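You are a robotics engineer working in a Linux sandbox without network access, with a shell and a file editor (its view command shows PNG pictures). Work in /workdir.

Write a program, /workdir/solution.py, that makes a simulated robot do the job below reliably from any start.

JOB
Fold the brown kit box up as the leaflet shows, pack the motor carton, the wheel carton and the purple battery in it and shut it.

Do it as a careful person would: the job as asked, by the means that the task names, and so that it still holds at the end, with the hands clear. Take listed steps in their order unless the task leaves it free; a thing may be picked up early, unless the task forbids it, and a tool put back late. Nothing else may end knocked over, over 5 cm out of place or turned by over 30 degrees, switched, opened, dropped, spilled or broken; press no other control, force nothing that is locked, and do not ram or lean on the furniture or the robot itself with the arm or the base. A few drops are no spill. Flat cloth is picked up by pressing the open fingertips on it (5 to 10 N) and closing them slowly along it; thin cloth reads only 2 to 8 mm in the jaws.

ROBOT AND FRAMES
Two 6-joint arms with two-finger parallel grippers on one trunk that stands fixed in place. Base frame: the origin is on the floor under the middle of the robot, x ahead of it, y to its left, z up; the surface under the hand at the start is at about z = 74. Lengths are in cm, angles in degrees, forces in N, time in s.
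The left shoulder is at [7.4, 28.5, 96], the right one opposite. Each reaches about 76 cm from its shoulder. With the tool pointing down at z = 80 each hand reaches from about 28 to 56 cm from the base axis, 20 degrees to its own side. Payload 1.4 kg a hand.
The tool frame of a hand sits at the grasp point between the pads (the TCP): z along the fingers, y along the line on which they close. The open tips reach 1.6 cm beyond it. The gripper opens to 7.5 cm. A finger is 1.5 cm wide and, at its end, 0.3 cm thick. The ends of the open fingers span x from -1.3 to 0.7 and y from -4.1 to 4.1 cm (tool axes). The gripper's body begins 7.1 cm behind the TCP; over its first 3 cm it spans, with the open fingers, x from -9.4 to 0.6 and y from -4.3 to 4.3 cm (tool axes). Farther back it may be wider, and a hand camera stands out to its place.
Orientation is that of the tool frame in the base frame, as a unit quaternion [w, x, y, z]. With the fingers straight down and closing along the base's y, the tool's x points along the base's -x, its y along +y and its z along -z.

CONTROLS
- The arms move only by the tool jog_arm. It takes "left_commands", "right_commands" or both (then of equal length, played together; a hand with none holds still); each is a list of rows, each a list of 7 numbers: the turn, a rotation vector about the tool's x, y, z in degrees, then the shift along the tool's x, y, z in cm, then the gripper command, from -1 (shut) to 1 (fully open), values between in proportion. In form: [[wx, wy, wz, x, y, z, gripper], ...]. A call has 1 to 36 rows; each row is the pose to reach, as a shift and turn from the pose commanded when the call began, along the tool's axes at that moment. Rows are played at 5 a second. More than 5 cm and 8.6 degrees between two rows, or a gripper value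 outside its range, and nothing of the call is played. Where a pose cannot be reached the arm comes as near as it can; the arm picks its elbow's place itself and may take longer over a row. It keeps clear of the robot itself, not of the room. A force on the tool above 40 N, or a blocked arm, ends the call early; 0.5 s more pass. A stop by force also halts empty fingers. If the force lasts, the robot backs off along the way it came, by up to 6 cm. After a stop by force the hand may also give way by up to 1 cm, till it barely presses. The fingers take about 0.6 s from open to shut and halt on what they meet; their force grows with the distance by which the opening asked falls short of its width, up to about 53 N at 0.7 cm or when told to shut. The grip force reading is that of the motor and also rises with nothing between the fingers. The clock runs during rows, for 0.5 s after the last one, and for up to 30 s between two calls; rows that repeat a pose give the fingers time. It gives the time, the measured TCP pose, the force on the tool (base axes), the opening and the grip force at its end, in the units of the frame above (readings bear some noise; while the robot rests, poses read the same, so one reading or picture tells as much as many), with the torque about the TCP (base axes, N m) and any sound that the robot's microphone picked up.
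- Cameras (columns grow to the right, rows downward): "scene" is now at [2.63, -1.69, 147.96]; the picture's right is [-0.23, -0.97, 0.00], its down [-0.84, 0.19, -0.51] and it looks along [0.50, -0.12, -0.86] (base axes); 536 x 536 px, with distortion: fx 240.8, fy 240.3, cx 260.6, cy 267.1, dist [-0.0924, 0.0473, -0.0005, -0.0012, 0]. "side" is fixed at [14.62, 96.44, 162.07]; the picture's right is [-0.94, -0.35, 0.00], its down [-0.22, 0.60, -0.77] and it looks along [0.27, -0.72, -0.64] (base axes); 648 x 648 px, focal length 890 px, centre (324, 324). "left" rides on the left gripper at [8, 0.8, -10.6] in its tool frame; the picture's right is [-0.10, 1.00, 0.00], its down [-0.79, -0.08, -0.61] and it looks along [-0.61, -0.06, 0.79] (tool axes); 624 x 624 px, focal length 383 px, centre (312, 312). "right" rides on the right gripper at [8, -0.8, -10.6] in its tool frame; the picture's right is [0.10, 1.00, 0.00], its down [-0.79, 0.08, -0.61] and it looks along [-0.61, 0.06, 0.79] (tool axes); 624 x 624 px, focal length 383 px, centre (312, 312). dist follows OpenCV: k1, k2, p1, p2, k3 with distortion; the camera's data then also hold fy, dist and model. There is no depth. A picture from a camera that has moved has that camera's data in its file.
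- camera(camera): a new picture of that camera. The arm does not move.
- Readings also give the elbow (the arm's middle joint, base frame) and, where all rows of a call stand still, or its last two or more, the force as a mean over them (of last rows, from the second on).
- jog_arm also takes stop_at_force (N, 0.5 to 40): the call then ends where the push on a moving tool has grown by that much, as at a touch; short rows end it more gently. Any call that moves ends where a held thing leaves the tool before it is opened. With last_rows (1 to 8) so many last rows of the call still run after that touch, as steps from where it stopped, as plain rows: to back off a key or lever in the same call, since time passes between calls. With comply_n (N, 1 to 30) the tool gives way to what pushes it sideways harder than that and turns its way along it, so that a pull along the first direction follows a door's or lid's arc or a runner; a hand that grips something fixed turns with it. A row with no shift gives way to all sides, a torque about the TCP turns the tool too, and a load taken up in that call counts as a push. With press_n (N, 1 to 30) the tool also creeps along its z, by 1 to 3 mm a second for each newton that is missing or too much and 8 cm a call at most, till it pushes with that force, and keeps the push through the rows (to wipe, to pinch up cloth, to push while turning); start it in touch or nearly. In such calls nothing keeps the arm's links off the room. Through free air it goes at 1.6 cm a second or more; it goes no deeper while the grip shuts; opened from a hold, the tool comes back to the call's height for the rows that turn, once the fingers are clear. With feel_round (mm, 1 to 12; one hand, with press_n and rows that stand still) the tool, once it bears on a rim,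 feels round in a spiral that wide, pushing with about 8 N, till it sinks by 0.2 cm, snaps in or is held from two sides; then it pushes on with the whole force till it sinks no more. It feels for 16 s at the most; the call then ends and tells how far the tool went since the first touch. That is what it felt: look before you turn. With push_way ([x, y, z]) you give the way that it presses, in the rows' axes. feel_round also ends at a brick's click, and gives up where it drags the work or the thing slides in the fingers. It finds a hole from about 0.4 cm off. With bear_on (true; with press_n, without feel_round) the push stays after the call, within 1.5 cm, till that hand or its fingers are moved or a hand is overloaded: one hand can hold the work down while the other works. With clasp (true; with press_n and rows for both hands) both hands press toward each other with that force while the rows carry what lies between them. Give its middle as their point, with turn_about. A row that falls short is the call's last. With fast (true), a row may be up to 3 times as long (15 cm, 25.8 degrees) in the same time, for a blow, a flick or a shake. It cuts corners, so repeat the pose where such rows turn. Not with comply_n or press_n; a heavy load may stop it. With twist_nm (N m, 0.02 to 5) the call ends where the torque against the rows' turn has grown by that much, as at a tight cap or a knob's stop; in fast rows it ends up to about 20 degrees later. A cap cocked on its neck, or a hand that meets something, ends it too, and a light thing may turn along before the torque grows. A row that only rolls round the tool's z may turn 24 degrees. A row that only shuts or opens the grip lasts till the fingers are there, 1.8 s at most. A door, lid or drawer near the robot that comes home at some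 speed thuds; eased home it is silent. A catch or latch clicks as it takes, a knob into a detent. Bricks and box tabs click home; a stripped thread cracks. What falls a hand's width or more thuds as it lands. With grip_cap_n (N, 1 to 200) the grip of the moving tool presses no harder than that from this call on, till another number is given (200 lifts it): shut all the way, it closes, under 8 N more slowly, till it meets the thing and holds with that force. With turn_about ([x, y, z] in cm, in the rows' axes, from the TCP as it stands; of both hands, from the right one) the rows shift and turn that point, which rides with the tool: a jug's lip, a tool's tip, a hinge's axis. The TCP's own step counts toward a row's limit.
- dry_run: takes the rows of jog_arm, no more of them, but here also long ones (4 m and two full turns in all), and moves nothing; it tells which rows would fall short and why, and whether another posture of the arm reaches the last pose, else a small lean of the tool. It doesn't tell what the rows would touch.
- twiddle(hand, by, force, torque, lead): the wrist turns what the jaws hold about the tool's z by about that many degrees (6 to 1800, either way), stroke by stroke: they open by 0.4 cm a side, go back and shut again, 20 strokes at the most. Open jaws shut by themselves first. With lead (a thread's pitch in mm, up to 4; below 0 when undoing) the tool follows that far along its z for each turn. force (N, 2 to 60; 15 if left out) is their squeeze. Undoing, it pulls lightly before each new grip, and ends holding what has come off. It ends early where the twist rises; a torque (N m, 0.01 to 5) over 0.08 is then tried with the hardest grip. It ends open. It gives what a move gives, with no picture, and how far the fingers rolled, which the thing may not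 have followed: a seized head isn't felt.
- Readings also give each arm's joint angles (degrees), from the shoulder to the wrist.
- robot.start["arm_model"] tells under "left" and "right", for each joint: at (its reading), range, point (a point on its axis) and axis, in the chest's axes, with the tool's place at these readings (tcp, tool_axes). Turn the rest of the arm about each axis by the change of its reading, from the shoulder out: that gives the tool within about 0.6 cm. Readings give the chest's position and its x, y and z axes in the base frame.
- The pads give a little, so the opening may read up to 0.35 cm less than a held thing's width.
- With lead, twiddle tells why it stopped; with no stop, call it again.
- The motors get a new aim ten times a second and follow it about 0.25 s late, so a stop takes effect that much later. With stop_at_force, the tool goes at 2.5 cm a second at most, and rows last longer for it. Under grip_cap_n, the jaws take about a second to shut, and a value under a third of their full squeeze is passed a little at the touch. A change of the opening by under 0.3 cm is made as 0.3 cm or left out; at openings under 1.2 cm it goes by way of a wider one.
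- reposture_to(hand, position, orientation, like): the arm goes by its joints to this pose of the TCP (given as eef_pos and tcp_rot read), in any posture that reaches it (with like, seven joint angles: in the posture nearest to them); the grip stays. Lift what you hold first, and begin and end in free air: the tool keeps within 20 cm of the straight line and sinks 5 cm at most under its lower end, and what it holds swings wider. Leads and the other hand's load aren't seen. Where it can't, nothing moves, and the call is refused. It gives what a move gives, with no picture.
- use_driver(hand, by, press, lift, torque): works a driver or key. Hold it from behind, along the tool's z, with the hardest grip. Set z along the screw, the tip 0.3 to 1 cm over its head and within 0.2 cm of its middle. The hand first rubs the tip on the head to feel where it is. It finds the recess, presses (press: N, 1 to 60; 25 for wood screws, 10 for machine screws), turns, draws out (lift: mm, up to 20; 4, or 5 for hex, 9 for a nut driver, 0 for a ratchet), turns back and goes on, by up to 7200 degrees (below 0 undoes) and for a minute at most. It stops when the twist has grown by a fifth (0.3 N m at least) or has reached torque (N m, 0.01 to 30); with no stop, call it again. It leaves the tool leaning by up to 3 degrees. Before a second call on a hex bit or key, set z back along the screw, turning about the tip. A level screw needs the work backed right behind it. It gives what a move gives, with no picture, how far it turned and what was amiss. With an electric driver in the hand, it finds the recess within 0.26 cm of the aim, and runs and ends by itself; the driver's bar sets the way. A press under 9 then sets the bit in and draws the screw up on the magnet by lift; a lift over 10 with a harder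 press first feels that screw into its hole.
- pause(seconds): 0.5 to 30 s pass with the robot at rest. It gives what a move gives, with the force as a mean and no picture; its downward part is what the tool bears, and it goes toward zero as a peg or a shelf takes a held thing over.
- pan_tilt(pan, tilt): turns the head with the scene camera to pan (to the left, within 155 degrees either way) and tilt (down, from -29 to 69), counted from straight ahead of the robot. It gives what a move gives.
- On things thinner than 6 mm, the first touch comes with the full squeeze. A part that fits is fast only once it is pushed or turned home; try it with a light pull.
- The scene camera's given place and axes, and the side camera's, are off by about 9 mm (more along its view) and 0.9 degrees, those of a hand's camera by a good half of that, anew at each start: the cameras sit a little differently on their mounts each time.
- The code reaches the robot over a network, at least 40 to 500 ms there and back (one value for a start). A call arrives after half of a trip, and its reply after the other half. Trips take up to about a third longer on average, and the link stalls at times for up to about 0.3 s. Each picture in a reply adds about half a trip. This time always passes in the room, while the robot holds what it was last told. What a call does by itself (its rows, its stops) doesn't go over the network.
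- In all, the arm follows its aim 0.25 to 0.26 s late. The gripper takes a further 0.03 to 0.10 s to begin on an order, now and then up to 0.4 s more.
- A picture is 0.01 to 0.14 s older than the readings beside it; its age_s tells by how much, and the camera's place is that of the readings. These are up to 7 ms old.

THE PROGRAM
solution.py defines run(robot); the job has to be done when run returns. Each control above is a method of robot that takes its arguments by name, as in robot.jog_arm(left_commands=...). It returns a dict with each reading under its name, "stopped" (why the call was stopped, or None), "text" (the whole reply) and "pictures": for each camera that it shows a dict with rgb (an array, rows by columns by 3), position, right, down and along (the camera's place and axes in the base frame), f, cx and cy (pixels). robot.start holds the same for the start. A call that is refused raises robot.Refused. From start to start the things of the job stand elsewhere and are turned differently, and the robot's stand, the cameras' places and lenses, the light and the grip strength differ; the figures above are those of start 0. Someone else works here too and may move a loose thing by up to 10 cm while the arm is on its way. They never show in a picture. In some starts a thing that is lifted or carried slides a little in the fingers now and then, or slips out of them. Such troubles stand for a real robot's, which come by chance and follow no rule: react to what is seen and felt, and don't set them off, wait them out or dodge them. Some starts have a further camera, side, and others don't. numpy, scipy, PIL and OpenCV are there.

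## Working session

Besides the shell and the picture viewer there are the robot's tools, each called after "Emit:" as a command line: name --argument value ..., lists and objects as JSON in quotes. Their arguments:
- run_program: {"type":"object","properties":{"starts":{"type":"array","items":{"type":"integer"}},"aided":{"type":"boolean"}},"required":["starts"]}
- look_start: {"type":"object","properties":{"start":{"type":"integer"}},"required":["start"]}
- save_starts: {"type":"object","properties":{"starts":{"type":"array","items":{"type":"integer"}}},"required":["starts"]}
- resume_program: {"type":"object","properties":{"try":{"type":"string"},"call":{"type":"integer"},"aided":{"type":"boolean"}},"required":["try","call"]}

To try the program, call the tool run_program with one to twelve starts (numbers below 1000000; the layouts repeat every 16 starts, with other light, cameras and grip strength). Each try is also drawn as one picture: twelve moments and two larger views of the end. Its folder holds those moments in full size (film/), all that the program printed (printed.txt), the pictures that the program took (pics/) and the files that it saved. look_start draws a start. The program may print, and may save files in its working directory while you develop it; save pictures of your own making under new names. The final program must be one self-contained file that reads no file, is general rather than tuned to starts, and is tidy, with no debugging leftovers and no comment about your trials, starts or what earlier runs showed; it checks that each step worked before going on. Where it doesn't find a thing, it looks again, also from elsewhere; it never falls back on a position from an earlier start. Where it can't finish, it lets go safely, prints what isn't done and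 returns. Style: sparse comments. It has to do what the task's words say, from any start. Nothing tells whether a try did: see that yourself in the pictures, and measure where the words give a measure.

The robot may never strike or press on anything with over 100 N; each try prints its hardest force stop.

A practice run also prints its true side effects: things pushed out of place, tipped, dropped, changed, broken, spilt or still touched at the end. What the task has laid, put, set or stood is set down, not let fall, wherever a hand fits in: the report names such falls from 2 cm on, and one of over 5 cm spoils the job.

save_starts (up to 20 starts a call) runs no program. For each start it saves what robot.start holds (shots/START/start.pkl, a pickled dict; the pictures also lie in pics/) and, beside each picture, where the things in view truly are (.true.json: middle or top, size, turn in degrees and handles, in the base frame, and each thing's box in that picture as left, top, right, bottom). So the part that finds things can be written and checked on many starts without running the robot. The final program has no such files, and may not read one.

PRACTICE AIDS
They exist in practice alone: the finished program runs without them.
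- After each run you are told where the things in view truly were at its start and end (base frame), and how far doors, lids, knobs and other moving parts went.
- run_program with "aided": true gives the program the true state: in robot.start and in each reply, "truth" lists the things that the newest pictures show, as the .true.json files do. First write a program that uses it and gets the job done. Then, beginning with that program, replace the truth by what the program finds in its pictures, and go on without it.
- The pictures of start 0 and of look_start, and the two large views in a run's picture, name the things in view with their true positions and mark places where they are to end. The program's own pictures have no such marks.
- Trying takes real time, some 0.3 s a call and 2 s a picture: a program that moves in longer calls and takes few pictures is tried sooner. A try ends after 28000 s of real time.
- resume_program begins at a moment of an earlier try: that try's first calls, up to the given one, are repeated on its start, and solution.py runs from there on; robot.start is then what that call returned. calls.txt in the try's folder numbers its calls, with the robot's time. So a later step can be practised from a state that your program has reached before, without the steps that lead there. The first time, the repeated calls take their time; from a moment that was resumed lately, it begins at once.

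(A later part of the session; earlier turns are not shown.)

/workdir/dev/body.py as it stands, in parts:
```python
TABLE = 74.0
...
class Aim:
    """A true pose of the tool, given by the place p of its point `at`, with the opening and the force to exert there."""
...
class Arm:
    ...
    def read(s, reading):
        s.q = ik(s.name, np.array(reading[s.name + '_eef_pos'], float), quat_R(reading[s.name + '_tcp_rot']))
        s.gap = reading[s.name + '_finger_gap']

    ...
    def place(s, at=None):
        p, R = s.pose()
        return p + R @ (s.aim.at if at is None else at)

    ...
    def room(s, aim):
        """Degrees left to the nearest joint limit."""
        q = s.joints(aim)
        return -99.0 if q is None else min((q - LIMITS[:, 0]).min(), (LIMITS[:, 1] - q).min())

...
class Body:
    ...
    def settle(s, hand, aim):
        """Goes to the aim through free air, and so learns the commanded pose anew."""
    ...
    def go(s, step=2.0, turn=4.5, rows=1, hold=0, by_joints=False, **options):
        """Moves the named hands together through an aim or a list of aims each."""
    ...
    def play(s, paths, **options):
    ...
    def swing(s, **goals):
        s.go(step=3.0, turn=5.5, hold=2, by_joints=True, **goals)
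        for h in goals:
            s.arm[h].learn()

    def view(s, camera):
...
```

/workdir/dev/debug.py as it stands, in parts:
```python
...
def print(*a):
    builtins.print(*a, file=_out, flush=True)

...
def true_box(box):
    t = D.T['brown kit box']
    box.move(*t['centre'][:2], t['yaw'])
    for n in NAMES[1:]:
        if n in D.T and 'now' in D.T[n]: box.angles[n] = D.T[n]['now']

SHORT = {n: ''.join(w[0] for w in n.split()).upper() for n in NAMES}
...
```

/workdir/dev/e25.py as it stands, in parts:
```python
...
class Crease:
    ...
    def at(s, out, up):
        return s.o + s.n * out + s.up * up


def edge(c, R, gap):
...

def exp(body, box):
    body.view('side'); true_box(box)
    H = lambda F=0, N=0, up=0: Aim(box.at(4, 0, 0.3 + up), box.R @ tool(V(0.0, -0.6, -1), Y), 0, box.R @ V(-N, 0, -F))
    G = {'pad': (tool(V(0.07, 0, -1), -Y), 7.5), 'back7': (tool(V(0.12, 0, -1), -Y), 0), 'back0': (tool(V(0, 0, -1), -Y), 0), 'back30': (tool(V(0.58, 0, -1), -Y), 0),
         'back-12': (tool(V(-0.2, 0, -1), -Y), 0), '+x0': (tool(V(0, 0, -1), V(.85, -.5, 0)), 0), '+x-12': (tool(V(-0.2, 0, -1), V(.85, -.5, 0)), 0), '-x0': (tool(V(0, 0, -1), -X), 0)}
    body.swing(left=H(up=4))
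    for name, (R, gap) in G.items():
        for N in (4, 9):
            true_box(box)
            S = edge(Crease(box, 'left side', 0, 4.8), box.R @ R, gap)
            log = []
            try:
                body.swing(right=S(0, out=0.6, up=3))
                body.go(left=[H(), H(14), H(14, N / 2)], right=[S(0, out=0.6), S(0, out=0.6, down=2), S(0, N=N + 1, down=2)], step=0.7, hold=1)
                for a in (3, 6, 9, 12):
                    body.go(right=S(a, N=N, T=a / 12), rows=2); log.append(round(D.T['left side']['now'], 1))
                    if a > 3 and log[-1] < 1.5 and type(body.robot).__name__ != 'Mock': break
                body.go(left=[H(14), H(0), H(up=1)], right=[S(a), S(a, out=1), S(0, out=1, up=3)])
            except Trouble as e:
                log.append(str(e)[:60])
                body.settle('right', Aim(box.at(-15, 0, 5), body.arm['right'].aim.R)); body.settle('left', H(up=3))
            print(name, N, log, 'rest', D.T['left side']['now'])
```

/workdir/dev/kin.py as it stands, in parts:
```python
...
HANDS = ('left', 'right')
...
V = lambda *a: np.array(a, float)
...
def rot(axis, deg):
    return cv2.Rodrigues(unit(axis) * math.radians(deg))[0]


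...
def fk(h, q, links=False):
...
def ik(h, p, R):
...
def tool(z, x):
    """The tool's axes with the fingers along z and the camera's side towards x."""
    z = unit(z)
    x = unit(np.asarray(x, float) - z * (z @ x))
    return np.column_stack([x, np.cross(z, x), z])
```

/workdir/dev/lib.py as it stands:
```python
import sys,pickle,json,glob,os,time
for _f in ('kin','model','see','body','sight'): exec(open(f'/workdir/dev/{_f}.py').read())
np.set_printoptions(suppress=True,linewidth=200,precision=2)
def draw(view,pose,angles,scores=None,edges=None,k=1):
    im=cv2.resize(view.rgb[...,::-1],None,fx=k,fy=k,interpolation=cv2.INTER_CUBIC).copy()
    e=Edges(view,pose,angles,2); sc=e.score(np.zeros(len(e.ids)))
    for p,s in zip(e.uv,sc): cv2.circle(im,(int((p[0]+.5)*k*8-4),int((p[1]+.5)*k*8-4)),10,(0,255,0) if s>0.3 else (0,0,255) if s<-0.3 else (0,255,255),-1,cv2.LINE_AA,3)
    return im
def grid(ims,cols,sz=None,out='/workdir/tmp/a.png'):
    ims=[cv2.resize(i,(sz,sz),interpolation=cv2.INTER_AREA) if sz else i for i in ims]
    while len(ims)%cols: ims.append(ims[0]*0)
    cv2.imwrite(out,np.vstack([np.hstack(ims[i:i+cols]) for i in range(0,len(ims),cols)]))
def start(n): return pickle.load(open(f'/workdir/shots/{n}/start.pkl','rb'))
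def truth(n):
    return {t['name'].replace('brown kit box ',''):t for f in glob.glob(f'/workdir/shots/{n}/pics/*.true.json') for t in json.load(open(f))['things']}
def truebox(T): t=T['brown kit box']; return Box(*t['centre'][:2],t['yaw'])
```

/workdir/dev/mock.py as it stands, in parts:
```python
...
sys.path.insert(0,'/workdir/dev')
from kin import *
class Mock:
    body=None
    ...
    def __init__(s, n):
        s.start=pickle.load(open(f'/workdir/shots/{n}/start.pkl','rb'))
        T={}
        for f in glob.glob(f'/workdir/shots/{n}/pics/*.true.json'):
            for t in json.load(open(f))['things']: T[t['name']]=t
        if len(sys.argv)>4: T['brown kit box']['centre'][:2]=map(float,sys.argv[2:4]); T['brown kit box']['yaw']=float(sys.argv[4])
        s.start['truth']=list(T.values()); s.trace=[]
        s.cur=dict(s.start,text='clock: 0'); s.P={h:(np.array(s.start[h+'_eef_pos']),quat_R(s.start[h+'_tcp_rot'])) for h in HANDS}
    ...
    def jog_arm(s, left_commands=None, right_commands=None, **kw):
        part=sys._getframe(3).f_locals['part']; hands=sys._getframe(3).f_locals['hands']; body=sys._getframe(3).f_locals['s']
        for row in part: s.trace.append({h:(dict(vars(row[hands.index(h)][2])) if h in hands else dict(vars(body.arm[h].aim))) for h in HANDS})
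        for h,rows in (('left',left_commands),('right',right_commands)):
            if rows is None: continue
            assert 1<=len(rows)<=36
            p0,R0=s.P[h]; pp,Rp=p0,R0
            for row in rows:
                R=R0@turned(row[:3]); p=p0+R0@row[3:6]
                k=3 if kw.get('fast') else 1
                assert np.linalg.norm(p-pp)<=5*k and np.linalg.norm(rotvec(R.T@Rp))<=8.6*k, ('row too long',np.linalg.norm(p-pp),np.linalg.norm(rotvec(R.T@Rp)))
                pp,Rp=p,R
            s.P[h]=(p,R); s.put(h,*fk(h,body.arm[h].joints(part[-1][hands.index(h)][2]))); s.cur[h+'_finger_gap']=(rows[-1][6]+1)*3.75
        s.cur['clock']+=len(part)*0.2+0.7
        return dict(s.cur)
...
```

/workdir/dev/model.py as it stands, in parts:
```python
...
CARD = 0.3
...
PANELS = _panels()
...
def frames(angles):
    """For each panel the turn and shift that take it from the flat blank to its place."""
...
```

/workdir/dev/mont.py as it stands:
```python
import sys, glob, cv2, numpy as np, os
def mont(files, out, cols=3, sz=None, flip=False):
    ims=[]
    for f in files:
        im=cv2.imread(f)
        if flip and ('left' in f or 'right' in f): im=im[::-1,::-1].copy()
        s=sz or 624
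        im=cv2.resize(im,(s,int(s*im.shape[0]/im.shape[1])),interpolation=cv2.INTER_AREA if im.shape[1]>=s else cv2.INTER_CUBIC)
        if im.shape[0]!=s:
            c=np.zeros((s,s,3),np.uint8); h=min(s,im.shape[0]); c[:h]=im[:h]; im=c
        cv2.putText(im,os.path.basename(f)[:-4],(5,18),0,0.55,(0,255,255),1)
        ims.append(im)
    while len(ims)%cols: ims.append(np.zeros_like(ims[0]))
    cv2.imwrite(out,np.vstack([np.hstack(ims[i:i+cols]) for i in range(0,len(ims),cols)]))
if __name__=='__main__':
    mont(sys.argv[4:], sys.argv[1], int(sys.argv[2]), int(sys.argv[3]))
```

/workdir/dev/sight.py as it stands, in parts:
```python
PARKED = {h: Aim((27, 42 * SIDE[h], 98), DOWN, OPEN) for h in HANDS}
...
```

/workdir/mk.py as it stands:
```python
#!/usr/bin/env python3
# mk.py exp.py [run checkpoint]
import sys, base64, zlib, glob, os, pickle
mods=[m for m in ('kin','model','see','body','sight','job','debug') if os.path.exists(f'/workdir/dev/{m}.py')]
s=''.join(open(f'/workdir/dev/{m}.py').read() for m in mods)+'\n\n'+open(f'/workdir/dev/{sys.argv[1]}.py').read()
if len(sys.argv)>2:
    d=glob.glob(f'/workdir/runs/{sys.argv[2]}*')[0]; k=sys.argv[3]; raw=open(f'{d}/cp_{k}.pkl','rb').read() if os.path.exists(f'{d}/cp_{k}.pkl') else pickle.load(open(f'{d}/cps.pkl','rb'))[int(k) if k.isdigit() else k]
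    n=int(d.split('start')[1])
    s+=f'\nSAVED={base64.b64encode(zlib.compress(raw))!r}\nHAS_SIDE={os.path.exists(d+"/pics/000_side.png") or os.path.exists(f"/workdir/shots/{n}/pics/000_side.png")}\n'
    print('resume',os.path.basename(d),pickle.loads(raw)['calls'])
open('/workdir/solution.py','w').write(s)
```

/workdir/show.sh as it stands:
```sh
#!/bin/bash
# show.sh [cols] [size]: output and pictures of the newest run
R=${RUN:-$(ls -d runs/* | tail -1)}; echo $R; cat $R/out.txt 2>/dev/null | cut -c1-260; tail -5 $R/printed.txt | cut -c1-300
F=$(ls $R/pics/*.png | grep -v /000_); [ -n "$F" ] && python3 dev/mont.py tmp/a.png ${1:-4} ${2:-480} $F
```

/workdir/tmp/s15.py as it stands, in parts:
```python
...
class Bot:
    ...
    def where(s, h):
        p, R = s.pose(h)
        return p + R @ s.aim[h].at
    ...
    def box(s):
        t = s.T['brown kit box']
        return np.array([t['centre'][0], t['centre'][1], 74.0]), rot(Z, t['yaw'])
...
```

```bash
cd /workdir && cat > tmp/c3.py <<'E'
exec(open('/workdir/dev/lib.py').read())
from scipy.optimize import minimize
two,one=pickle.load(open('/workdir/tmp/col.pkl','rb'))
S=[('t',(0,0,0.5),1.0,1),('t',(-1.5,0,-3),1.8,1),('t',(-6,0,-6),2,1),('t',(-1,0,-6),2,1),('t',(-4.4,0,-9),4.5,0),('t',(-4.4,0,-13),3.5,0),('t',(8,0,-11),3,0),('t',(3,0,-11),2,0),('t',(7,0,-14),2,0),
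   ('4',(7.4,0,0),3,0),('4',(7.4,0,5.5),3.3,0),('4',(0,2,0),3.5,0),('4',(0,-2,0),3.5,0),('4',(3.5,0,4),3,0),('f',(-6,0,0),3,0),('f',(-12,0,0),3,0),('f',(-18,0,0),3,0),('f',(-24.5,0,-6),4.5,0)]
S=[(k,c,r,sg*f) for k,c,r,f in S for sg in ((1,-1) if f else (1,))]
def prep(F,G,h):
    O=[];A=[]
    for (p,R,el,j4,w,R4),g in zip(F,G):
        q=ik(h,p,R); R3=R4@rot(Y,-q[3])
        O.append([p+R@(V(*c)+Y*f*(g+1)*1.875) if k=='t' else j4+R4@V(*c) if k=='4' else j4+R3@V(*c) for k,c,_,f in S]); A.append([R*[1,f or 1,1] if k=='t' else R4 if k=='4' else R3 for k,_,_,f in S])
    return np.array(O),np.array(A)
L,Rr,y,G=[],[],[],[]
for g,F,k in two:
    n=len(F['left'])
    idx=[(i,1) for i in range(1,n,2)] if k is None else [(i,1) for i in range(max(0,k-4),k)]+[(min(k+1,19),-1)]
    for i,s in idx: L.append(F['left'][i]); Rr.append(F['right'][i]); y.append(s); G.append(g)
y=np.array(y); OL,AL=prep(L,G,'left'); OR,AR=prep(Rr,G,'right')
r0=np.array([s[2] for s in S]); n=len(S)
def full(x,m):
    r=x[:n]; C=x[n:].reshape(-1,3)
    a=OL+np.einsum('nsij,sj->nsi',AL,C); b=OR+np.einsum('nsij,sj->nsi',AR,C*m)
    D=a[:,:,None]-b[:,None]; N=np.linalg.norm(D,axis=3); return N-r[:,None]-r[None],D/N[...,None]
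x0=np.r_[r0,np.zeros(3*n)]
d=full(x0,1)[0].min((1,2)); print('init',np.sort(d[y<0]).round(1),np.sort(d[y>0]).round(1)[:30])
keep=d<8; OL,AL,OR,AR,y=OL[keep],AL[keep],OR[keep],AR[keep],y[keep]
for m in (V(1,1,1),V(1,-1,1)):
    x=x0
    for T in (1,0.5,0.2):
        def f(x):
            d,U=full(x,m); w=np.exp(-(d-d.min((1,2),keepdims=True))/T); w/=w.sum((1,2),keepdims=True); dm=(w*d).sum((1,2)) if 0 else d.min((1,2))+T*np.log(w.max((1,2)))
            z=-dm*y*2; loss=np.logaddexp(0,z)*np.where(y<0,2,1); g=(-2*y/(1+np.exp(-z))*np.where(y<0,2,1))[:,None,None]*w
            gr=-(g.sum((0,2))+g.sum((0,1))); gc=np.einsum('nab,nabi,naij->aj',g,U,AL)-np.einsum('nab,nabi,nbij->bj',g,U,AR)*m
            return loss.sum()+0.3*((x-x0)**2).sum(), np.r_[gr,gc.ravel()]+0.6*(x-x0)
        r=minimize(f,x,jac=True,method='L-BFGS-B'); x=r.x
    d=full(x,m)[0].min((1,2)); print(m,r.fun,'wrong',(d*y<0).sum(), np.sort(d[y<0]).round(1)[-10:], np.sort(d[y>0]).round(1)[:10])
    print([(s[0], (np.array(s[1])+c).round(1).tolist(), round(float(r),1), s[3]) for s,r,c in zip(S,x[:n],x[n:].reshape(-1,3))])
E
python3 tmp/c3.py
```

```text
init [-5.  -5.  -4.7 -4.4 -4.2 -4.1 -3.6 -3.5 -3.4 -3.3 -3.2 -3.1 -3.1 -3.  -3.  -3.  -2.9 -2.7 -2.7 -2.5 -2.5 -2.4 -2.4 -2.3 -2.2 -2.1 -2.1 -2.1 -2.  -1.9 -1.9 -1.7 -1.7 -1.6 -1.6 -1.6 -1.4 -1.3 -1.3
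 -1.2 -1.2 -1.1 -1.  -1.  -1.  -0.9 -0.9 -0.9 -0.8 -0.8 -0.7 -0.6 -0.4 -0.3 -0.2 -0.1  0.1  0.2  0.2  0.2  0.3  0.5  0.6  0.6  0.7  0.9  1.   1.1  1.1  1.2  1.3  1.4  1.8  1.9  2.9  3.6] [-6.7 -6.4 -6.3 -6.1 -5.9 -5.6 -5.5 -5.1 -5.  -5.  -4.9 -4.9 -4.9 -4.8 -4.8 -4.6 -4.6 -4.6 -4.6 -4.5 -4.5 -4.4 -4.3 -4.3 -4.3 -4.3 -4.3 -4.1 -4.1 -4. ]
[1. 1. 1.] 253.31120191846554 wrong 42 [0.2 0.3 0.4 0.5 0.5 0.7 1.1 1.3 1.5 2.6] [-3.7 -2.4 -1.6 -1.5 -1.3 -1.2 -1.1 -1.  -0.8 -0.6]
[('t', [0.7, 0.8, 1.5], 0.3, 1), ('t', [-0.2, -2.1, 3.0], 0.1, -1), ('t', [-4.4, 1.8, -1.2], 0.2, 1), ('t', [-3.1, 4.2, -1.8], 0.9, -1), ('t', [-8.4, 3.1, -5.9], 0.6, 1), ('t', [-8.6, 3.3, -6.2], 0.8, -1), ('t', [0.0, 1.7, -8.6], 1.1, 1), ('t', [-0.6, -1.0, -6.4], -0.6, -1), ('t', [-3.7, -1.2, -10.3], -0.0, 0), ('t', [-6.6, -0.9, -14.3], 1.4, 0), ('t', [9.4, -1.5, -13.0], 0.1, 0), ('t', [4.4, 2.7, -8.7], 0.1, 0), ('t', [7.4, 0.5, -13.7], 1.0, 0), ('4', [9.7, 0.3, 2.2], 1.7, 0), ('4', [7.2, -0.8, 8.1], 2.6, 0), ('4', [1.5, 4.9, -0.6], 0.7, 0), ('4', [0.1, -3.6, -2.3], 1.6, 0), ('4', [5.6, -2.6, 4.3], 1.0, 0), ('f', [-4.8, -0.3, -1.0], 0.9, 0), ('f', [-11.6, -1.8, 1.2], 0.8, 0), ('f', [-17.9, -2.4, 0.4], 3.1, 0), ('f', [-24.5, 0.0, -6.0], 4.5, 0)]
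[ 1. -1.  1.] 222.7514710067393 wrong 36 [0.2 0.2 0.2 0.3 0.3 0.3 0.3 0.4 0.5 0.7] [-1.5 -1.3 -1.  -0.6 -0.5 -0.4 -0.4 -0.4 -0.4 -0.3]
[('t', [1.1, -2.3, 2.7], 0.2, 1), ('t', [-1.3, 0.0, 2.1], -0.5, -1), ('t', [-5.4, -0.2, -2.7], 0.9, 1), ('t', [-2.8, 2.7, -1.8], -0.1, -1), ('t', [-7.1, -5.7, -4.6], 0.1, 1), ('t', [-5.7, 1.1, -4.6], 0.2, -1), ('t', [0.6, 0.9, -6.9], 0.5, 1), ('t', [-1.3, 4.5, -6.2], 0.6, -1), ('t', [-3.5, -2.1, -9.9], 0.6, 0), ('t', [-3.8, 1.3, -12.8], 0.3, 0), ('t', [8.8, 4.1, -11.4], -0.0, 0), ('t', [5.4, -1.8, -8.9], 0.6, 0), ('t', [7.2, -0.2, -14.5], 1.0, 0), ('4', [8.6, -2.3, 1.1], 1.1, 0), ('4', [9.3, -1.6, 6.8], 1.9, 0), ('4', [-0.9, 2.3, 0.8], 0.8, 0), ('4', [0.1, -7.1, 1.0], 1.7, 0), ('4', [4.1, -0.8, 7.3], 1.4, 0), ('f', [-6.0, 0.9, -0.0], 0.9, 0), ('f', [-13.2, 0.9, 0.3], 1.2, 0), ('f', [-18.4, -1.3, 0.2], 2.0, 0), ('f', [-24.5, 0.0, -6.0], 4.5, 0)]
```

```bash
cd /workdir && python3 - <<'E'
import pickle,collections,re
DD=pickle.load(open('/workdir/runs/030_start3/dry.pkl','rb'))
print(collections.Counter(re.sub(r'[\d.]+','#',t)[:150] for k,g,p,t in DD if k=='two' and 'other' not in t).most_common(8))
E
```

```text
[('every row is in reach', 218), ("right hand would fall short: row #, #, #, #, # (row #: the arm would meet the robot's body; short by # cm and # degrees; no clear posture reaches the ", 1), ("right hand would fall short: row #, #, # (row #: the arm would meet the robot's body; short by # cm and # degrees; no clear posture reaches the last p", 1), ("left hand would fall short: row #, #, #, #, # (row #: the arm would meet the robot's body; short by # cm and # degrees; no clear posture reaches the l", 1), ("left hand would fall short: row # (row #: the arm would meet the robot's body; short by # cm and # degrees; no clear posture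 reaches the last pose fro", 1), ("right hand would fall short: row # (row #: the arm would meet the robot's body; short by # cm and # degrees; no clear posture reaches the last pose fr", 1)]
```

```bash
cd /workdir && sed -n '1,/^d=full(x0/p' tmp/c3.py > tmp/c4.py && cat >> tmp/c4.py <<'E'
D=full(x0,1)[0]
import collections
bad=np.flatnonzero((y>0)&(d<-2))
print(len(bad), collections.Counter((S[i][:2],S[j][:2]) for i,j in (np.unravel_index(D[b].argmin(),D[b].shape) for b in bad)).most_common(20))
bad=np.flatnonzero((y<0))
print(len(bad), collections.Counter((S[i][:2],S[j][:2]) for i,j in (np.unravel_index(D[b].argmin(),D[b].shape) for b in bad)).most_common(30))
E
python3 tmp/c4.py | tail -2
```

```text
88 [((('t', (-4.4, 0, -9)), ('t', (-4.4, 0, -9))), 8), ((('t', (8, 0, -11)), ('t', (-6, 0, -6))), 5), ((('t', (0, 0, 0.5)), ('t', (-4.4, 0, -9))), 5), ((('t', (8, 0, -11)), ('t', (-4.4, 0, -9))), 5), ((('t', (-1.5, 0, -3)), ('t', (8, 0, -11))), 4), ((('t', (-4.4, 0, -9)), ('4', (7.4, 0, 5.5))), 4), ((('t', (-4.4, 0, -13)), ('4', (3.5, 0, 4))), 4), ((('t', (-4.4, 0, -9)), ('t', (3, 0, -11))), 4), ((('4', (7.4, 0, 5.5)), ('t', (-4.4, 0, -9))), 3), ((('t', (-4.4, 0, -9)), ('t', (8, 0, -11))), 3), ((('t', (-4.4, 0, -9)), ('t', (0, 0, 0.5))), 2), ((('4', (3.5, 0, 4)), ('t', (-4.4, 0, -9))), 2), ((('4', (7.4, 0, 5.5)), ('4', (7.4, 0, 5.5))), 2), ((('4', (7.4, 0, 5.5)), ('t', (8, 0, -11))), 2), ((('t', (8, 0, -11)), ('t', (8, 0, -11))), 2), ((('t', (8, 0, -11)), ('4', (7.4, 0, 5.5))), 2), ((('f', (-18, 0, 0)), ('f', (-12, 0, 0))), 2), ((('t', (-1.5, 0, -3)), ('t', (-6, 0, -6))), 1), ((('t', (-4.4, 0, -13)), ('t', (-4.4, 0, -13))), 1), ((('t', (-4.4, 0, -13)), ('4', (7.4, 0, 5.5))), 1)]
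76 [((('4', (7.4, 0, 5.5)), ('4', (7.4, 0, 5.5))), 5), ((('t', (-4.4, 0, -9)), ('t', (0, 0, 0.5))), 4), ((('t', (0, 0, 0.5)), ('t', (-4.4, 0, -9))), 4), ((('t', (-4.4, 0, -9)), ('t', (-4.4, 0, -9))), 4), ((('4', (7.4, 0, 5.5)), ('t', (-6, 0, -6))), 3), ((('t', (-4.4, 0, -13)), ('t', (8, 0, -11))), 3), ((('4', (7.4, 0, 5.5)), ('t', (-4.4, 0, -9))), 3), ((('t', (-6, 0, -6)), ('t', (-4.4, 0, -9))), 3), ((('t', (-4.4, 0, -9)), ('4', (7.4, 0, 5.5))), 2), ((('t', (-6, 0, -6)), ('4', (7.4, 0, 5.5))), 2), ((('t', (-6, 0, -6)), ('t', (0, 0, 0.5))), 2), ((('4', (7.4, 0, 5.5)), ('t', (-1, 0, -6))), 2), ((('4', (7.4, 0, 5.5)), ('t', (8, 0, -11))), 2), ((('t', (0, 0, 0.5)), ('4', (7.4, 0, 5.5))), 2), ((('4', (7.4, 0, 5.5)), ('4', (0, 2, 0))), 2), ((('t', (-1.5, 0, -3)), ('t', (8, 0, -11))), 2), ((('t', (-4.4, 0, -9)), ('t', (-6, 0, -6))), 2), ((('4', (7.4, 0, 5.5)), ('t', (0, 0, 0.5))), 2), ((('t', (8, 0, -11)), ('t', (-6, 0, -6))), 1), ((('4', (0, -2, 0)), ('t', (-4.4, 0, -9))), 1), ((('4', (0, -2, 0)), ('4', (7.4, 0, 5.5))), 1), ((('t', (-4.4, 0, -9)), ('t', (-1.5, 0, -3))), 1), ((('4', (7.4, 0, 5.5)), ('t', (-4.4, 0, -13))), 1), ((('t', (7, 0, -14)), ('t', (-4.4, 0, -9))), 1), ((('t', (-4.4, 0, -13)), ('t', (0, 0, 0.5))), 1), ((('t', (8, 0, -11)), ('4', (7.4, 0, 5.5))), 1), ((('t', (-1, 0, -6)), ('t', (7, 0, -14))), 1), ((('t', (8, 0, -11)), ('4', (0, 2, 0))), 1), ((('t', (7, 0, -14)), ('4', (0, 2, 0))), 1), ((('4', (3.5, 0, 4)), ('4', (7.4, 0, 5.5))), 1)]
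```

```bash
cd /workdir && cat > dev/coll.py <<'E'
import numpy as np
from kin import *
_S=[('t',(0,0,0.5),1.0,1),('t',(-1.5,0,-3),1.8,1),('t',(-6,0,-6),2,1),('t',(-1,0,-6),2,1),('t',(-4.4,0,-9),4.5,0),('t',(-4.4,0,-13),3.5,0),('t',(8,0,-11),3,0),('t',(3,0,-11),2,0),('t',(7,0,-14),2,0),
   ('4',(7.4,0,0),3,0),('4',(7.4,0,5.5),3.3,0),('4',(0,2,0),3.5,0),('4',(0,-2,0),3.5,0),('4',(3.5,0,4),3,0),('f',(-6,0,0),3,0),('f',(-12,0,0),3,0),('f',(-18,0,0),3,0),('f',(-24.5,0,-6),4.5,0)]
_S=[(k,c,r,sg*f) for k,c,r,f in _S for sg in ((1,-1) if f else (1,))]
RAD=np.array([s[2] for s in _S])
def balls(h,q,gap):
    p,R,(sh,el,j4,w,R4)=fk(h,q,True); R3=R4@rot(Y,-q[3])
    return np.array([p+R@(V(*c)+Y*f*gap/2) if k=='t' else j4+R4@V(*c) if k=='4' else j4+R3@V(*c) for k,c,_,f in _S])
def apart(ql,qr,gl,gr):
    a,b=balls('left',ql,gl),balls('right',qr,gr)
    return (np.linalg.norm(a[:,None]-b[None],axis=2)-RAD[:,None]-RAD[None]).min()
def plate(h,q,gap):
    a=balls(h,q,gap)[:-2]; d=np.maximum(np.maximum(a-(16,45,89.3),V(-20,-45,83)-a),0)
    return (np.linalg.norm(d,axis=1)-RAD[:-2]).min()
def floor(h,q,gap):
    return (balls(h,q,gap)[4:,2]-RAD[4:]).min()-74
E
python3 - <<'E'
s=open('/workdir/dev/mock.py').read()
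s=s.replace("from kin import *","from kin import *\nimport coll")
s=s.replace("        for row in part: s.trace","""        f=sys._getframe(3); 
        while f.f_code.co_name in ('play','go','swing','<lambda>'): f=f.f_back
        for row in part:
            Q={h:(row[hands.index(h)][0],row[hands.index(h)][2]) if h in hands else (body.arm[h].sent,body.arm[h].aim) for h in HANDS}
            A={h:ik(h,Q[h][1].tcp,Q[h][1].R) for h in HANDS}; g={h:Q[h][1].gap for h in HANDS}
            v=[coll.apart(A['left'],A['right'],*g.values()),coll.apart(Q['left'][0],Q['right'][0],*g.values()),min(min(coll.plate(h,A[h],g[h]),coll.plate(h,Q[h][0],g[h])) for h in HANDS),min(coll.floor(h,A[h],g[h]) for h in HANDS),min(body.arm[h].room(Q[h][1]) for h in HANDS)]
            k=f'{f.f_code.co_name}:{f.f_lineno}'; s.near[k]=np.minimum(s.near.get(k,99),v)
        for row in part: s.trace""")
s=s.replace("s.trace=[]","s.trace=[]; s.near={}")
s+="""    for k,v in m.near.items():
        if (v<(1.5,1.5,1,0.5,4)).any(): print('  near',k,'arms/sent/plate/table/joint',v.round(1))
"""
open('/workdir/dev/mock.py','w').write(s)
s=open('/workdir/dev/e25.py').read()
s=s.replace("box.at(4, 0, 0.3 + up), box.R @ tool(V(0.0, -0.6, -1), Y)","box.at(2, 7, 0.3 + up), box.R @ tool(V(0.2, -0.6, -1), -X)")
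s=s.replace("Crease(box, 'left side', 0, 4.8)","Crease(box, 'left side', -5, 4.8)")
open('/workdir/dev/e25.py','w').write(s)
E
./mk.py e25 020_start11 cal && python3 dev/mock.py 11
```

```text
resume 020_start11 29
mock ok 218
  near exp:811 arms/sent/plate/table/joint [ 5.8  5.1 -2.5  5.9 14.4]
  near exp:812 arms/sent/plate/table/joint [ 5.6  4.7 -3.4  4.7 15.9]
  near exp:814 arms/sent/plate/table/joint [ 5.7  4.8 -2.3  4.9 15.8]
  near exp:816 arms/sent/plate/table/joint [ 6.2  4.9 -3.5  4.9 15.8]
```

```bash
cd /workdir && python3 - <<'E'
s=open('/workdir/dev/e25.py').read()
s=s[:s.index('def exp')]+'''def exp(body, box):
    body.view('side'); true_box(box)
    H = lambda F=0, N=0, up=0: Aim(box.at(-4, -7, 0.3 + up), box.R @ tool(V(0.2, 0.6, -1), -X), 0, box.R @ V(N, 0, -F))
    t = lambda a: V(-np.tan(np.radians(a)), 0, -1)
    G = {'pad0': (tool(t(0), Y), 7.5), 'pad-8': (tool(t(-8), Y), 7.5), 'pad-18': (tool(t(-18), Y), 7.5), 'pad+8': (tool(t(8), Y), 7.5), 'back7': (tool(t(7), Y), 0), 'back-5': (tool(t(-5), Y), 0),
         '+x0': (tool(t(0), -X), 0), '+x-12': (tool(t(-12), -X), 0), '-x0': (tool(t(0), V(0.8, 0.6, 0)), 0)}
    body.swing(right=H(up=4))
    for name, (R, gap) in G.items():
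        for N in (5,):
            true_box(box)
            S = edge(Crease(box, 'right side', 4, 4.8), box.R @ R, gap)
            log = []
            try:
                body.swing(left=S(0, out=0.6, up=3))
                body.go(right=[H(), H(14), H(14, N / 2)], left=[S(0, out=0.6), S(0, out=0.6, down=2), S(0, N=N + 1, down=2)], step=0.7, hold=1)
                for a in (3, 6, 9, 12, 14):
                    body.go(left=S(a, N=N, T=a / 10), rows=2); log.append(f"{D.T['right side']['now']:.1f}/{np.degrees((body.arm['left'].place()[2] - TABLE) / 4.8):.1f}")
                    if a > 6 and D.T['right side']['now'] < 1.5 and type(body.robot).__name__ != 'Mock': break
                body.go(right=[H(14), H(0), H(up=1)], left=[S(a), S(a, out=1), S(0, out=1, up=3)])
            except Trouble as e:
                log.append(str(e)[:60])
                if type(body.robot).__name__ != 'Mock':
                    body.settle('left', Aim(box.at(15, 4, 5), body.arm['left'].aim.R)); body.settle('right', H(up=3))
            print(name, N, log, 'rest', D.T['right side']['now'])
'''
open('/workdir/dev/e25.py','w').write(s)
E
./mk.py e25 020_start11 cal && python3 dev/mock.py 11; cat tmp/out.txt
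```

```text
resume 020_start11 29
mock ok 109
pad0 5 ['0.0/3.0', '0.0/6.0', '0.0/9.0', '0.0/12.0', '0.0/13.9'] rest 0.0
pad-8 5 ['0.0/3.0', '0.0/6.0', '0.0/9.0', '0.0/12.0', '0.0/13.9'] rest 0.0
pad-18 5 ['0.0/3.0', '0.0/6.0', '0.0/9.0', '0.0/12.0', '0.0/13.9'] rest 0.0
pad+8 5 ['0.0/3.0', '0.0/6.0', '0.0/9.0', '0.0/12.0', '0.0/13.9'] rest 0.0
back7 5 ['the left hand cannot reach [52.4 11.4 77. ]'] rest 0.0
back-5 5 ['0.0/3.0', '0.0/6.0', '0.0/9.0', '0.0/12.0', '0.0/13.9'] rest 0.0
+x0 5 ['the left hand cannot reach [52.4 11.4 77. ]'] rest 0.0
+x-12 5 ['0.0/3.0', '0.0/6.0', '0.0/9.0', '0.0/12.0', '0.0/13.9'] rest 0.0
-x0 5 ['0.0/3.0', '0.0/6.0', '0.0/9.0', '0.0/12.0', '0.0/13.9'] rest 0.0
```

```bash
cd /workdir && python3 - <<'E'
s=open('/workdir/dev/e25.py').read()
s=s.replace("'back7': (tool(t(7), Y), 0)","'back7': (tool(t(7) - 0.25 * Y, Y), 0)").replace("'+x0': (tool(t(0), -X), 0), ","'+x0': (tool(t(0) - 0.1 * Y, -X), 0), ")
open('/workdir/dev/e25.py','w').write(s)
E
./mk.py e25 020_start11 cal && python3 dev/mock.py 11; grep cannot tmp/out.txt
```

```text
resume 020_start11 29
mock ok 123
+x0 5 ['the left hand cannot reach [52.4 11.4 77. ]'] rest 0.0
```

Emit:
resume_program --try "020_start11" --call 29 --aided true

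```text
start 11: the program ran to its end; ended at 202 s after 60 calls; force stops 0; side effects: none; picture: runs/041_start11/film.png
truly, at the start (base frame, cm): brown kit box middle [38.7, 5.2, 74.1], turned 9.0 degrees; motor carton middle [48.6, -21.8, 75.9], turned -85.0 degrees; brown kit box inside top [38.7, 5.4, 74.3], turned 9.0 degrees; wheel carton middle [41.2, -22.2, 75.6], turned -85.0 degrees; purple battery middle [33.7, -22.6, 75.2], turned -90.0 degrees; blue parts tray middle [41.2, -22.2, 74.6], turned -87.0 degrees; brown kit box inner wall middle [41.3, -11.1, 74.1], turned to 0.0 degrees (shut 90.0, open 0.0); brown kit box left side middle [27.3, 3.4, 74.1], turned to 0.0 degrees (shut 90.0, open 0.0); brown kit box left front ear middle [29.0, -7.7, 74.1], turned to -0.0 degrees (shut 90.0, open 0.0); brown kit box wall top middle [40.9, -8.4, 74.1], turned to -0.0 degrees (shut 90.0, open 0.0); brown kit box front wall middle [40.4, -5.7, 74.1], turned to -0.0 degrees (shut 90.0, open 0.0); brown kit box left back ear middle [25.6, 14.3, 74.1], turned to 0.0 degrees (shut 90.0, open 0.0); brown kit box back wall middle [37.0, 16.2, 74.1], turned to -0.0 degrees (shut 90.0, open 0.0); brown kit box right front ear middle [51.9, -4.1, 74.1], turned to -0.0 degrees (shut 90.0, open 0.0); brown kit box left lid wing middle [24.9, 25.3, 74.1], turned to 0.0 degrees (shut 90.0, open 0.0); brown kit box right side middle [50.1, 7.0, 74.1], turned to 0.0 degrees (shut 90.0, open 0.0)
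truly, at the end (base frame, cm): brown kit box middle [34.5, 6.3, 74.1], turned 31.0 degrees; motor carton middle [48.6, -21.8, 75.9], turned -85.0 degrees; brown kit box inside top [34.4, 6.4, 74.3], turned 31.0 degrees; wheel carton middle [41.2, -22.2, 75.6], turned -85.0 degrees; purple battery middle [33.7, -22.6, 75.2], turned -90.0 degrees; brown kit box front wall middle [40.3, -3.2, 74.2], turned to 0.1 degrees (shut 90.0, open 0.0); brown kit box right side middle [44.4, 12.3, 74.2], turned to 1.0 degrees (shut 90.0, open 0.0); brown kit box wall top middle [41.7, -5.5, 74.2], turned to -0.0 degrees (shut 90.0, open 0.0); brown kit box left front ear middle [30.5, -9.3, 74.2], turned to 0.1 degrees (shut 90.0, open 0.0); brown kit box inner wall middle [43.1, -7.8, 74.2], turned to -0.0 degrees (shut 90.0, open 0.0); brown kit box right back ear middle [38.6, 21.7, 74.2], turned to 0.0 degrees (shut 90.0, open 0.0); brown kit box left side middle [24.7, 0.3, 74.2], turned to 0.1 degrees (shut 90.0, open 0.0); brown kit box right front ear middle [50.2, 2.7, 74.2], turned to 0.0 degrees (shut 90.0, open 0.0); brown kit box back wall middle [28.8, 15.7, 74.1], turned to 0.0 degrees (shut 90.0, open 0.0); blue parts tray middle [41.2, -22.2, 74.6], turned -87.0 degrees; brown kit box left back ear middle [18.9, 9.7, 74.2], turned to 0.0 degrees (shut 90.0, open 0.0)
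truly, parts that move: brown kit box inner wall turns from 90 (shut) to 0 (open) degrees: 0 at the start, 0 to 0 on the way, -0 at the end; brown kit box left side turns from 90 (shut) to 0 (open) degrees: 0 at the start, 0 to 0.1 on the way, 0.1 at the end; brown kit box left front ear turns from 90 (shut) to 0 (open) degrees: -0 at the start, -0 to 0.1 on the way, 0.1 at the end; brown kit box wall top turns from 90 (shut) to 0 (open) degrees: -0 at the start, -0 to -0 on the way, -0 at the end; brown kit box front wall turns from 90 (shut) to 0 (open) degrees: -0 at the start, -0 to 0.1 on the way, 0.1 at the end; brown kit box left back ear turns from 90 (shut) to 0 (open) degrees: 0 at the start, 0 to 0 on the way, 0 at the end; brown kit box back wall turns from 90 (shut) to 0 (open) degrees: -0 at the start, -0.1 to -0 on the way, 0 at the end; brown kit box right front ear turns from 90 (shut) to 0 (open) degrees: -0 at the start, -0 to -0 on the way, 0 at the end
```

```bash
cd /workdir && ./show.sh
```

```text
runs/041_start11
pad0 5 ['0.1/0.6', '-0.0/2.2', '-0.0/2.6'] rest -0.0
pad-8 5 ['0.0/9.0', '0.0/8.4', '0.0/7.8'] rest 0.0
pad-18 5 ['0.0/30.1', '0.0/30.3', '0.0/30.5'] rest 0.0
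pad+8 5 ['0.3/-0.8', '2.9/1.6', '3.2/2.1', '3.6/3.0', '5.2/5.0'] rest 0.6
back7 5 ['0.5/-0.7', '0.7/-0.2', '1.1/0.7'] rest 1.2
back-5 5 ['2.2/-0.7', '3.1/0.8', '4.3/2.2', '5.3/3.4', '5.5/3.8'] rest 1.4
+x0 5 ['0.6/-0.3', '1.4/2.8', '1.1/10.1'] rest 1.1
+x-12 5 ['1.1/-1.1', '1.1/-0.6', '1.1/0.8'] rest 1.1
-x0 5 ['0.3/-0.9', '0.4/-0.7', '0.9/0.0'] rest 1.0
```

```bash
cd /workdir && for r in runs/03[4-9]*; do echo $r; grep -v '!!' $r/out.txt | cut -c1-420 | head -14; done
```

```text
runs/034_start3
[32 96s] closed: box 0.0 0.0 0.1 y0 t0 |  | l 9.5,0.6,-0.0 e 0.2,-0.4,-0.2 F -3,1,-13 g 6.3/1
[33 99s] part: box -0.5 0.1 0.1 y0 t0 |  | l 8.1,0.8,-0.0 e -1.0,-0.2,-0.3 F -3,0,-12 g 4.4/0
[34 101s] top: box -0.5 0.1 0.1 y0 t0 |  | l 8.0,0.8,-0.2 e -1.1,-0.2,-0.5 F -3,0,-11 g 4.3/0
[36 108s] released: box -0.7 0.2 0.1 y-1 t0 |  | l 9.3,1.0,7.3 e 0.2,-0.0,0.0 F -0,-0,0 g 7.5/0
[38 115s] closed: box 0.1 -0.0 0.2 y0 t0 |  | l 8.3,23.0,-0.0 e 0.4,0.0,-0.2 F -3,-0,-10 g 6.2/0
[39 118s] part: box 0.0 0.0 0.2 y0 t0 | RLW 1 | l 6.6,23.2,-0.1 e -1.7,0.2,-0.4 F -2,-0,-12 g 3.7/0
[40 120s] top: box 0.0 0.0 0.2 y0 t0 | RLW 1 | l 6.4,23.1,-0.6 e -2.3,0.1,-0.9 F 2,0,-20 g 3.5/0
[42 127s] released: box 0.0 0.0 0.2 y0 t0 | RLW 1 | l 8.9,23.2,7.2 e 0.2,0.2,-0.1 F -0,-1,1 g 7.5/0
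[44 136s] closed: box 0.0 0.1 0.2 y0 t0 | RLW 1 | l -0.2,29.5,-0.0 e -0.2,0.5,-0.2 F 0,-3,-12 g 6.3/3
[45 139s] part: box -0.0 -0.5 0.2 y0 t0 | RLW 1 | l 0.0,28.5,-0.0 e 0.0,-0.9,-0.3 F 0,-3,-8 g 3.8/0
[46 141s] top: box -0.0 -0.5 0.2 y0 t0 | RLW 1 | l 0.0,28.5,-0.0 e 0.0,-1.2,-0.3 F 1,-0,-15 g 3.4/0
[48 148s] released: box -0.0 -0.5 0.1 y0 t0 | RLW 1 | l -0.0,29.7,7.3 e -0.0,-0.0,-0.0 F -0,0,2 g 7.5/0
[50 157s] closed: box -0.0 -0.1 0.1 y0 t0 |  | l -0.1,-14.7,0.2 e -0.1,-0.8,0.1 F 0,4,-13 g 6.3/1
[51 160s] part: box 0.0 0.4 0.2 y0 t0 | IW 12 WT 10 | l -0.1,-13.3,0.2 e -0.1,0.2,-0.1 F 0,4,-11 g 4.8/4
runs/035_start3
[33 97s] closed: box 0.1 -0.0 0.1 y0 t0 |  | l 8.5,0.6,0.1 e 0.1,-0.4,-0.1 F -4,1,-12 g 6.2/6
[34 100s] part: box -0.4 0.1 0.1 y-1 t0 | RS 1 | l 7.8,0.7,0.0 e -0.8,-0.3,-0.3 F -4,1,-13 g 4.8/0
[35 101s] part: box -0.4 0.1 0.1 y-1 t0 | RS 1 | l 7.8,0.7,-0.1 e -1.4,-0.3,-0.4 F -2,0,-16 g 4.3/0
[36 103s] top: box -0.4 0.1 0.1 y-1 t0 | RS 1 | l 7.5,0.8,-0.3 e -1.6,-0.2,-0.6 F -2,0,-13 g 4.3/0
[38 110s] released: box -0.6 0.2 0.1 y-1 t0 | RS 1 | l 9.3,0.8,7.3 e 0.2,-0.2,0.0 F -0,0,1 g 7.5/0
[41 119s] closed: box 0.1 -0.0 0.2 y0 t0 | RS 1 | l 7.3,23.1,-0.0 e 0.2,0.1,-0.2 F -4,-1,-11 g 6.1/9
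[42 120s] part: box -0.4 -0.2 0.2 y2 t0 | RLW 1 RS 1 | l 6.3,23.2,-0.0 e -1.1,0.2,-0.4 F -4,-1,-13 g 4.7/0
[43 122s] part: box -0.3 -0.2 0.2 y2 t0 | RLW 1 RS 1 | l 6.3,23.2,-0.2 e -2.3,0.2,-0.5 F -2,-0,-15 g 3.8/0
[44 124s] top: box -0.3 -0.2 0.2 y1 t0 | RLW 1 RS 1 | l 5.8,23.1,-0.8 e -2.9,0.1,-1.1 F 3,-0,-23 g 3.4/0
[46 131s] released: box -0.3 -0.2 0.2 y1 t0 | RLW 1 RS 1 | l 8.7,23.1,7.3 e -0.0,0.1,0.0 F -0,-0,2 g 7.5/0
[49 141s] closed: box 0.0 0.2 0.2 y0 t0 | RLW 1 RS 1 | l -0.1,28.7,-0.0 e -0.1,0.5,-0.2 F 0,-4,-11 g 6.2/6
[50 143s] part: box -0.0 -0.2 0.2 y0 t0 | FLAP 10 RLW 1 RS 1 | l -0.0,28.1,0.1 e -0.0,-0.2,-0.2 F 0,-5,-13 g 5.1/8
[51 145s] part: box -0.0 -0.6 0.2 y0 t0 | RLW 1 RS 1 | l -0.0,28.2,-0.0 e -0.0,-1.3,-0.3 F 0,-3,-12 g 3.6/0
[52 147s] top: box -0.0 -0.6 0.2 y0 t0 | RLW 1 RS 1 | l 0.0,28.2,-0.0 e 0.0,-1.5,-0.3 F 0,1,-18 g 3.6/0
runs/036_start11
[32 92s] down: box 0.0 0.0 0.1 y0 t0 |  | l 14.3,0.1,-0.2 e -0.3,0.1,-0.2 F -0,0,-2 g 7.5/0 | r -15.0,0.2,0.0 e -0.4,0.2,0.0 F 1,-1,-3 g 7.5/0
[33 95s] pressed: box -0.2 0.1 0.2 y0 t0 |  | l 12.8,-0.3,-0.3 e -1.2,-0.3,-0.3 F -10,1,-2 g 6.2/4 | r -13.9,-0.1,0.0 e 0.1,-0.1,0.0 F 11,0,-3 g 6.2/5
[34 96s] unloaded: box -0.2 0.1 0.2 y0 t0 |  | l 12.8,-0.2,-0.3 e -1.1,-0.2,-0.3 F -10,1,1 g 6.2/4 | r -13.8,-0.1,0.1 e 0.1,-0.1,0.1 F 11,0,-0 g 6.2/5
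[35 97s] a 4: box -0.2 0.1 0.2 y0 t0 |  | l 12.8,-0.2,-0.0 e -1.1,-0.2,-0.4 F -10,1,0 g 6.2/4 | r -13.8,-0.1,0.2 e 0.2,-0.1,-0.1 F 10,0,-0 g 6.2/5
[36 98s] a 8: box -0.2 0.1 0.3 y0 t0 |  | l 12.9,-0.2,0.1 e -1.1,-0.2,-0.6 F -10,1,0 g 6.2/5 | r -13.7,-0.1,0.3 e 0.2,-0.1,-0.4 F 10,-0,1 g 6.2/5
[37 100s] a 12: box -0.2 0.1 0.3 y0 t0 |  | l 12.8,-0.2,0.1 e -1.0,-0.2,-0.9 F -10,1,1 g 6.2/4 | r -13.7,-0.1,0.3 e 0.1,-0.1,-0.7 F 10,-0,2 g 6.2/5
[39 102s] released: box -0.3 0.0 0.2 y0 t0 |  | l 16.0,-0.4,5.8 e 0.1,-0.4,-0.2 F -0,0,1 g 7.5/0 | r -15.6,0.3,5.9 e 0.3,0.3,-0.1 F -1,-0,-0 g 7.4/0
runs/037_start11
[32 92s] down: box 0.0 0.0 0.1 y0 t0 |  | l 14.3,0.1,-0.2 e -0.4,0.1,-0.2 F -0,0,-3 g 7.5/0 | r -15.0,0.1,0.0 e -0.4,0.1,0.0 F 1,-1,-4 g 7.5/0
[33 94s] pressed: box 0.0 0.0 0.2 y0 t0 |  | l 13.0,-0.2,-0.3 e -1.0,-0.2,-0.3 F -9,1,-3 g 6.2/4 | r -13.8,-0.2,0.0 e 0.2,-0.2,0.0 F 10,0,-4 g 6.2/3
[34 95s] a 4: box 0.0 0.0 0.1 y0 t0 | LS 3 RS 2 | l 7.3,-0.2,0.1 e -0.9,-0.2,-0.2 F -10,0,-7 g 6.2/3 | r -8.0,-0.2,0.2 e 0.2,-0.2,-0.1 F 10,-0,-9 g 6.2/4
[35 97s] a 12: box 0.0 0.0 0.1 y0 t0 | LS 11 RS 10 | l 7.8,-0.2,0.1 e -0.9,-0.2,-0.3 F -9,0,-7 g 6.1/3 | r -8.6,-0.2,0.3 e 0.1,-0.2,-0.1 F 10,-1,-8 g 6.2/2
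FAILED stopped in row 2 (left hand): the arm was blocked (hand on something outside); the commanded pose is now the measured one ['exp:811', '<lambda>:805', 'go:498']
[36 98s] at failure: box 0.0 0.0 0.1 y0 t0 |  | l 10.4,-0.7,0.7 e 0.0,0.0,0.0 F -0,-0,0 g 6.1/0 | r -10.9,0.6,0.7 e 0.0,0.0,0.0 F -0,0,-0 g 6.1/0
runs/038_start11
[32 92s] down: box 0.0 0.0 0.1 y0 t0 |  | l 14.3,0.1,-0.2 e -0.4,0.1,-0.2 F -0,0,-3 g 7.5/0 | r -15.0,0.2,-0.0 e -0.3,0.2,-0.0 F 1,-1,-4 g 7.5/0
[33 94s] pressed: box 0.4 0.1 0.2 y0 t0 |  | l 13.5,-0.2,-0.2 e -0.4,-0.2,-0.2 F -9,0,-3 g 7.5/1 | r -13.4,-0.1,0.0 e 0.6,-0.1,0.0 F 8,0,-3 g 7.5/0
[34 95s] a 4: box 0.4 0.1 0.1 y0 t0 | LS 1 RS 3 | l 6.8,-0.1,0.2 e -0.5,-0.1,-0.1 F -9,-0,-7 g 7.3/4 | r -6.7,-0.1,0.3 e 0.6,-0.1,-0.0 F 9,-0,-7 g 7.3/3
[35 96s] a 8: box 0.4 0.1 0.1 y0 t0 | LS 5 RS 8 | l 7.5,-0.1,0.2 e -0.4,-0.1,-0.2 F -9,0,-5 g 7.0/4 | r -7.4,-0.1,0.2 e 0.6,-0.1,-0.1 F 9,-0,-7 g 7.0/6
[36 97s] a 12: box 0.4 0.1 0.1 y0 t0 | LS 10 RS 11 | l 8.1,-0.1,0.2 e -0.4,-0.1,-0.2 F -9,-0,-5 g 6.6/3 | r -7.9,-0.1,0.3 e 0.6,-0.1,-0.1 F 9,-0,-7 g 6.7/4
FAILED stopped in row 1 (left hand): the arm was blocked (hand on something outside); the commanded pose is now the measured one ['exp:811', '<lambda>:805', 'go:498']
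[37 98s] at failure: box 0.5 0.1 0.1 y0 t0 | LS 9 | l 10.7,-0.6,0.8 e 0.0,0.0,0.0 F -0,-0,0 g 6.3/0 | r -10.5,0.7,0.7 e 0.0,0.0,0.0 F -0,0,-0 g 6.3/4
runs/039_start3
right side 10 -1.7:1.0/5.94/7 -0.2:2.9/5.94/6 1.8:5.6/5.94/6 2.2:0.2/1.94/1
[43 109s] released: box 0.4 0.1 0.2 y0 t0 |  | l 7.9,1.0,7.0 e -0.1,-0.0,-0.3 F -0,0,3 g 7.5/0
```

```bash
cd /workdir && cat > dev/e26.py <<'E'
class Crease:
    def __init__(s, box, name, at, length):
        parent, hinge, _ = PANELS[name]
        R, t = frames(box.angles)[parent]
        n = V(*hinge[2:], 0)
        s.o = box.at(R @ (V(hinge[0], hinge[1], CARD / 2) + abs(np.cross(n, Z)) * at) + t)
        s.n, s.up, s.L, s.name = box.R @ R @ n, box.R @ R @ Z, length, name
        s.t = np.cross(s.n, s.up)

    def at(s, out, up):
        return s.o + s.n * out + s.up * up

MOCK = lambda body: type(body.robot).__name__ == 'Mock'

def fork(body, box, hand, c, lean, cam, cap=10, P=14, top=12, cap2=None):
    arm = body.arm[hand]
    x = c.t * np.sign(cam @ c.t)
    R0 = tool(-c.up - x * lean, x)
    o = np.sign(R0[:, 1] @ c.n)
    x = 0.6 * np.clip(lean * 10, -1, 1)
    def I(inner, up, f, g, F=0, share=0, gap=None):
        R = rot(c.t, f) @ R0
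        return Aim(c.at(-inner + share * g * np.cos(np.radians(f)), CARD / 2 + up + share * g * np.sin(np.radians(f))), R, g if gap is None else gap, -c.up * F, V(x, o * g * (share - 0.5), 1.6))
    g0 = min(7.5, c.L + 2.4)
    inner = g0 - 0.6 - c.L
    body.swing(**{hand: I(inner, 3, -4, g0)})
    body.go(**{hand: [I(inner, 1.0, -4, g0), I(inner, 0, -4, g0), I(inner, 0, -4, g0, P, 0.35)]}, step=0.7, hold=1, grip_cap_n=cap + 1)
    body.go(**{hand: I(inner, 0, -4, g0 - 0.6, P, 0.3, gap=0)}, hold=4, grip_cap_n=cap + 1)
    inner = max(arm.gap, c.L + 0.3) - c.L
    def G(f):
        k = np.radians(f + 2.5)
        return inner * np.cos(k) + np.sqrt(max(c.L ** 2 - (inner * np.sin(k)) ** 2, 0))
    ang = lambda: D.T[c.name]['now'] + (D.T['inner wall']['now'] if c.name == 'wall top' else 0)
    log = [f"{ang():.1f}/{arm.gap:.2f}/{D.last[hand + '_gripper_force']:.0f}"]
    f0, best = -4, 0
    for f in [f for f in (-1, 1, 3, 5, 8, 11, 15, 20, 26, 33, 40) if f <= top]:
        body.play({hand: [I(inner, 0, k, G(k), P, 0, gap=0) for k in np.linspace(f0, f, 3)[1:]]}, grip_cap_n=cap2 if cap2 and f > 14 else cap)
        f0 = f; best = max(best, ang())
        log.append(f"{ang():.0f}/{arm.gap:.2f}/{D.last[hand + '_gripper_force']:.0f}")
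        if arm.gap < c.L - 0.8 and not MOCK(body): break
    body.go(**{hand: [I(inner, 0, f, 7.5, 10), I(inner, 0, 0, 7.5, 8), I(inner, 3 + best / 20, 0, 7.5)]}, hold=1, grip_cap_n=200)
    print(SHORT[c.name], 'lean', lean, 'cap', cap, ' '.join(log), f'rest {ang():.1f}')
    return best


def exp(body, box):
    body.view('side')
    for hand, name, at, L, lean, cam in (('left', 'right side', 3, 4.8, 0.05, Y), ('left', 'lid flap', 0, 3.95, 0.05, -X), ('left', 'right lid wing', 23, 3.95, 0.05, Y), ('left', 'left lid wing', 23, 3.95, 0.05, Y),
                                         ('right', 'wall top', 0, 5.15, 0.05, -X), ('right', 'left side', -3, 4.8, 0.05, -Y)):
        if hand == 'right' and name == 'wall top': body.swing(left=PARKED['left'])
        for k in range(4):
            true_box(box)
            try:
                if fork(body, box, hand, Crease(box, name, at, L), lean, cam, top=40, cap2=14) > 30: break
            except Trouble as e:
                print(name, e)
                if not MOCK(body): body.settle(hand, Aim(body.arm[hand].place() + 5 * Z, body.arm[hand].aim.R))
                break
    body.view('side')
E
./mk.py e26 020_start11 cal && python3 dev/mock.py 11; grep cannot tmp/out.txt
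```

```text
resume 020_start11 29
mock ok 480
left side the right hand cannot reach [30.4  0.9 74.3]
```

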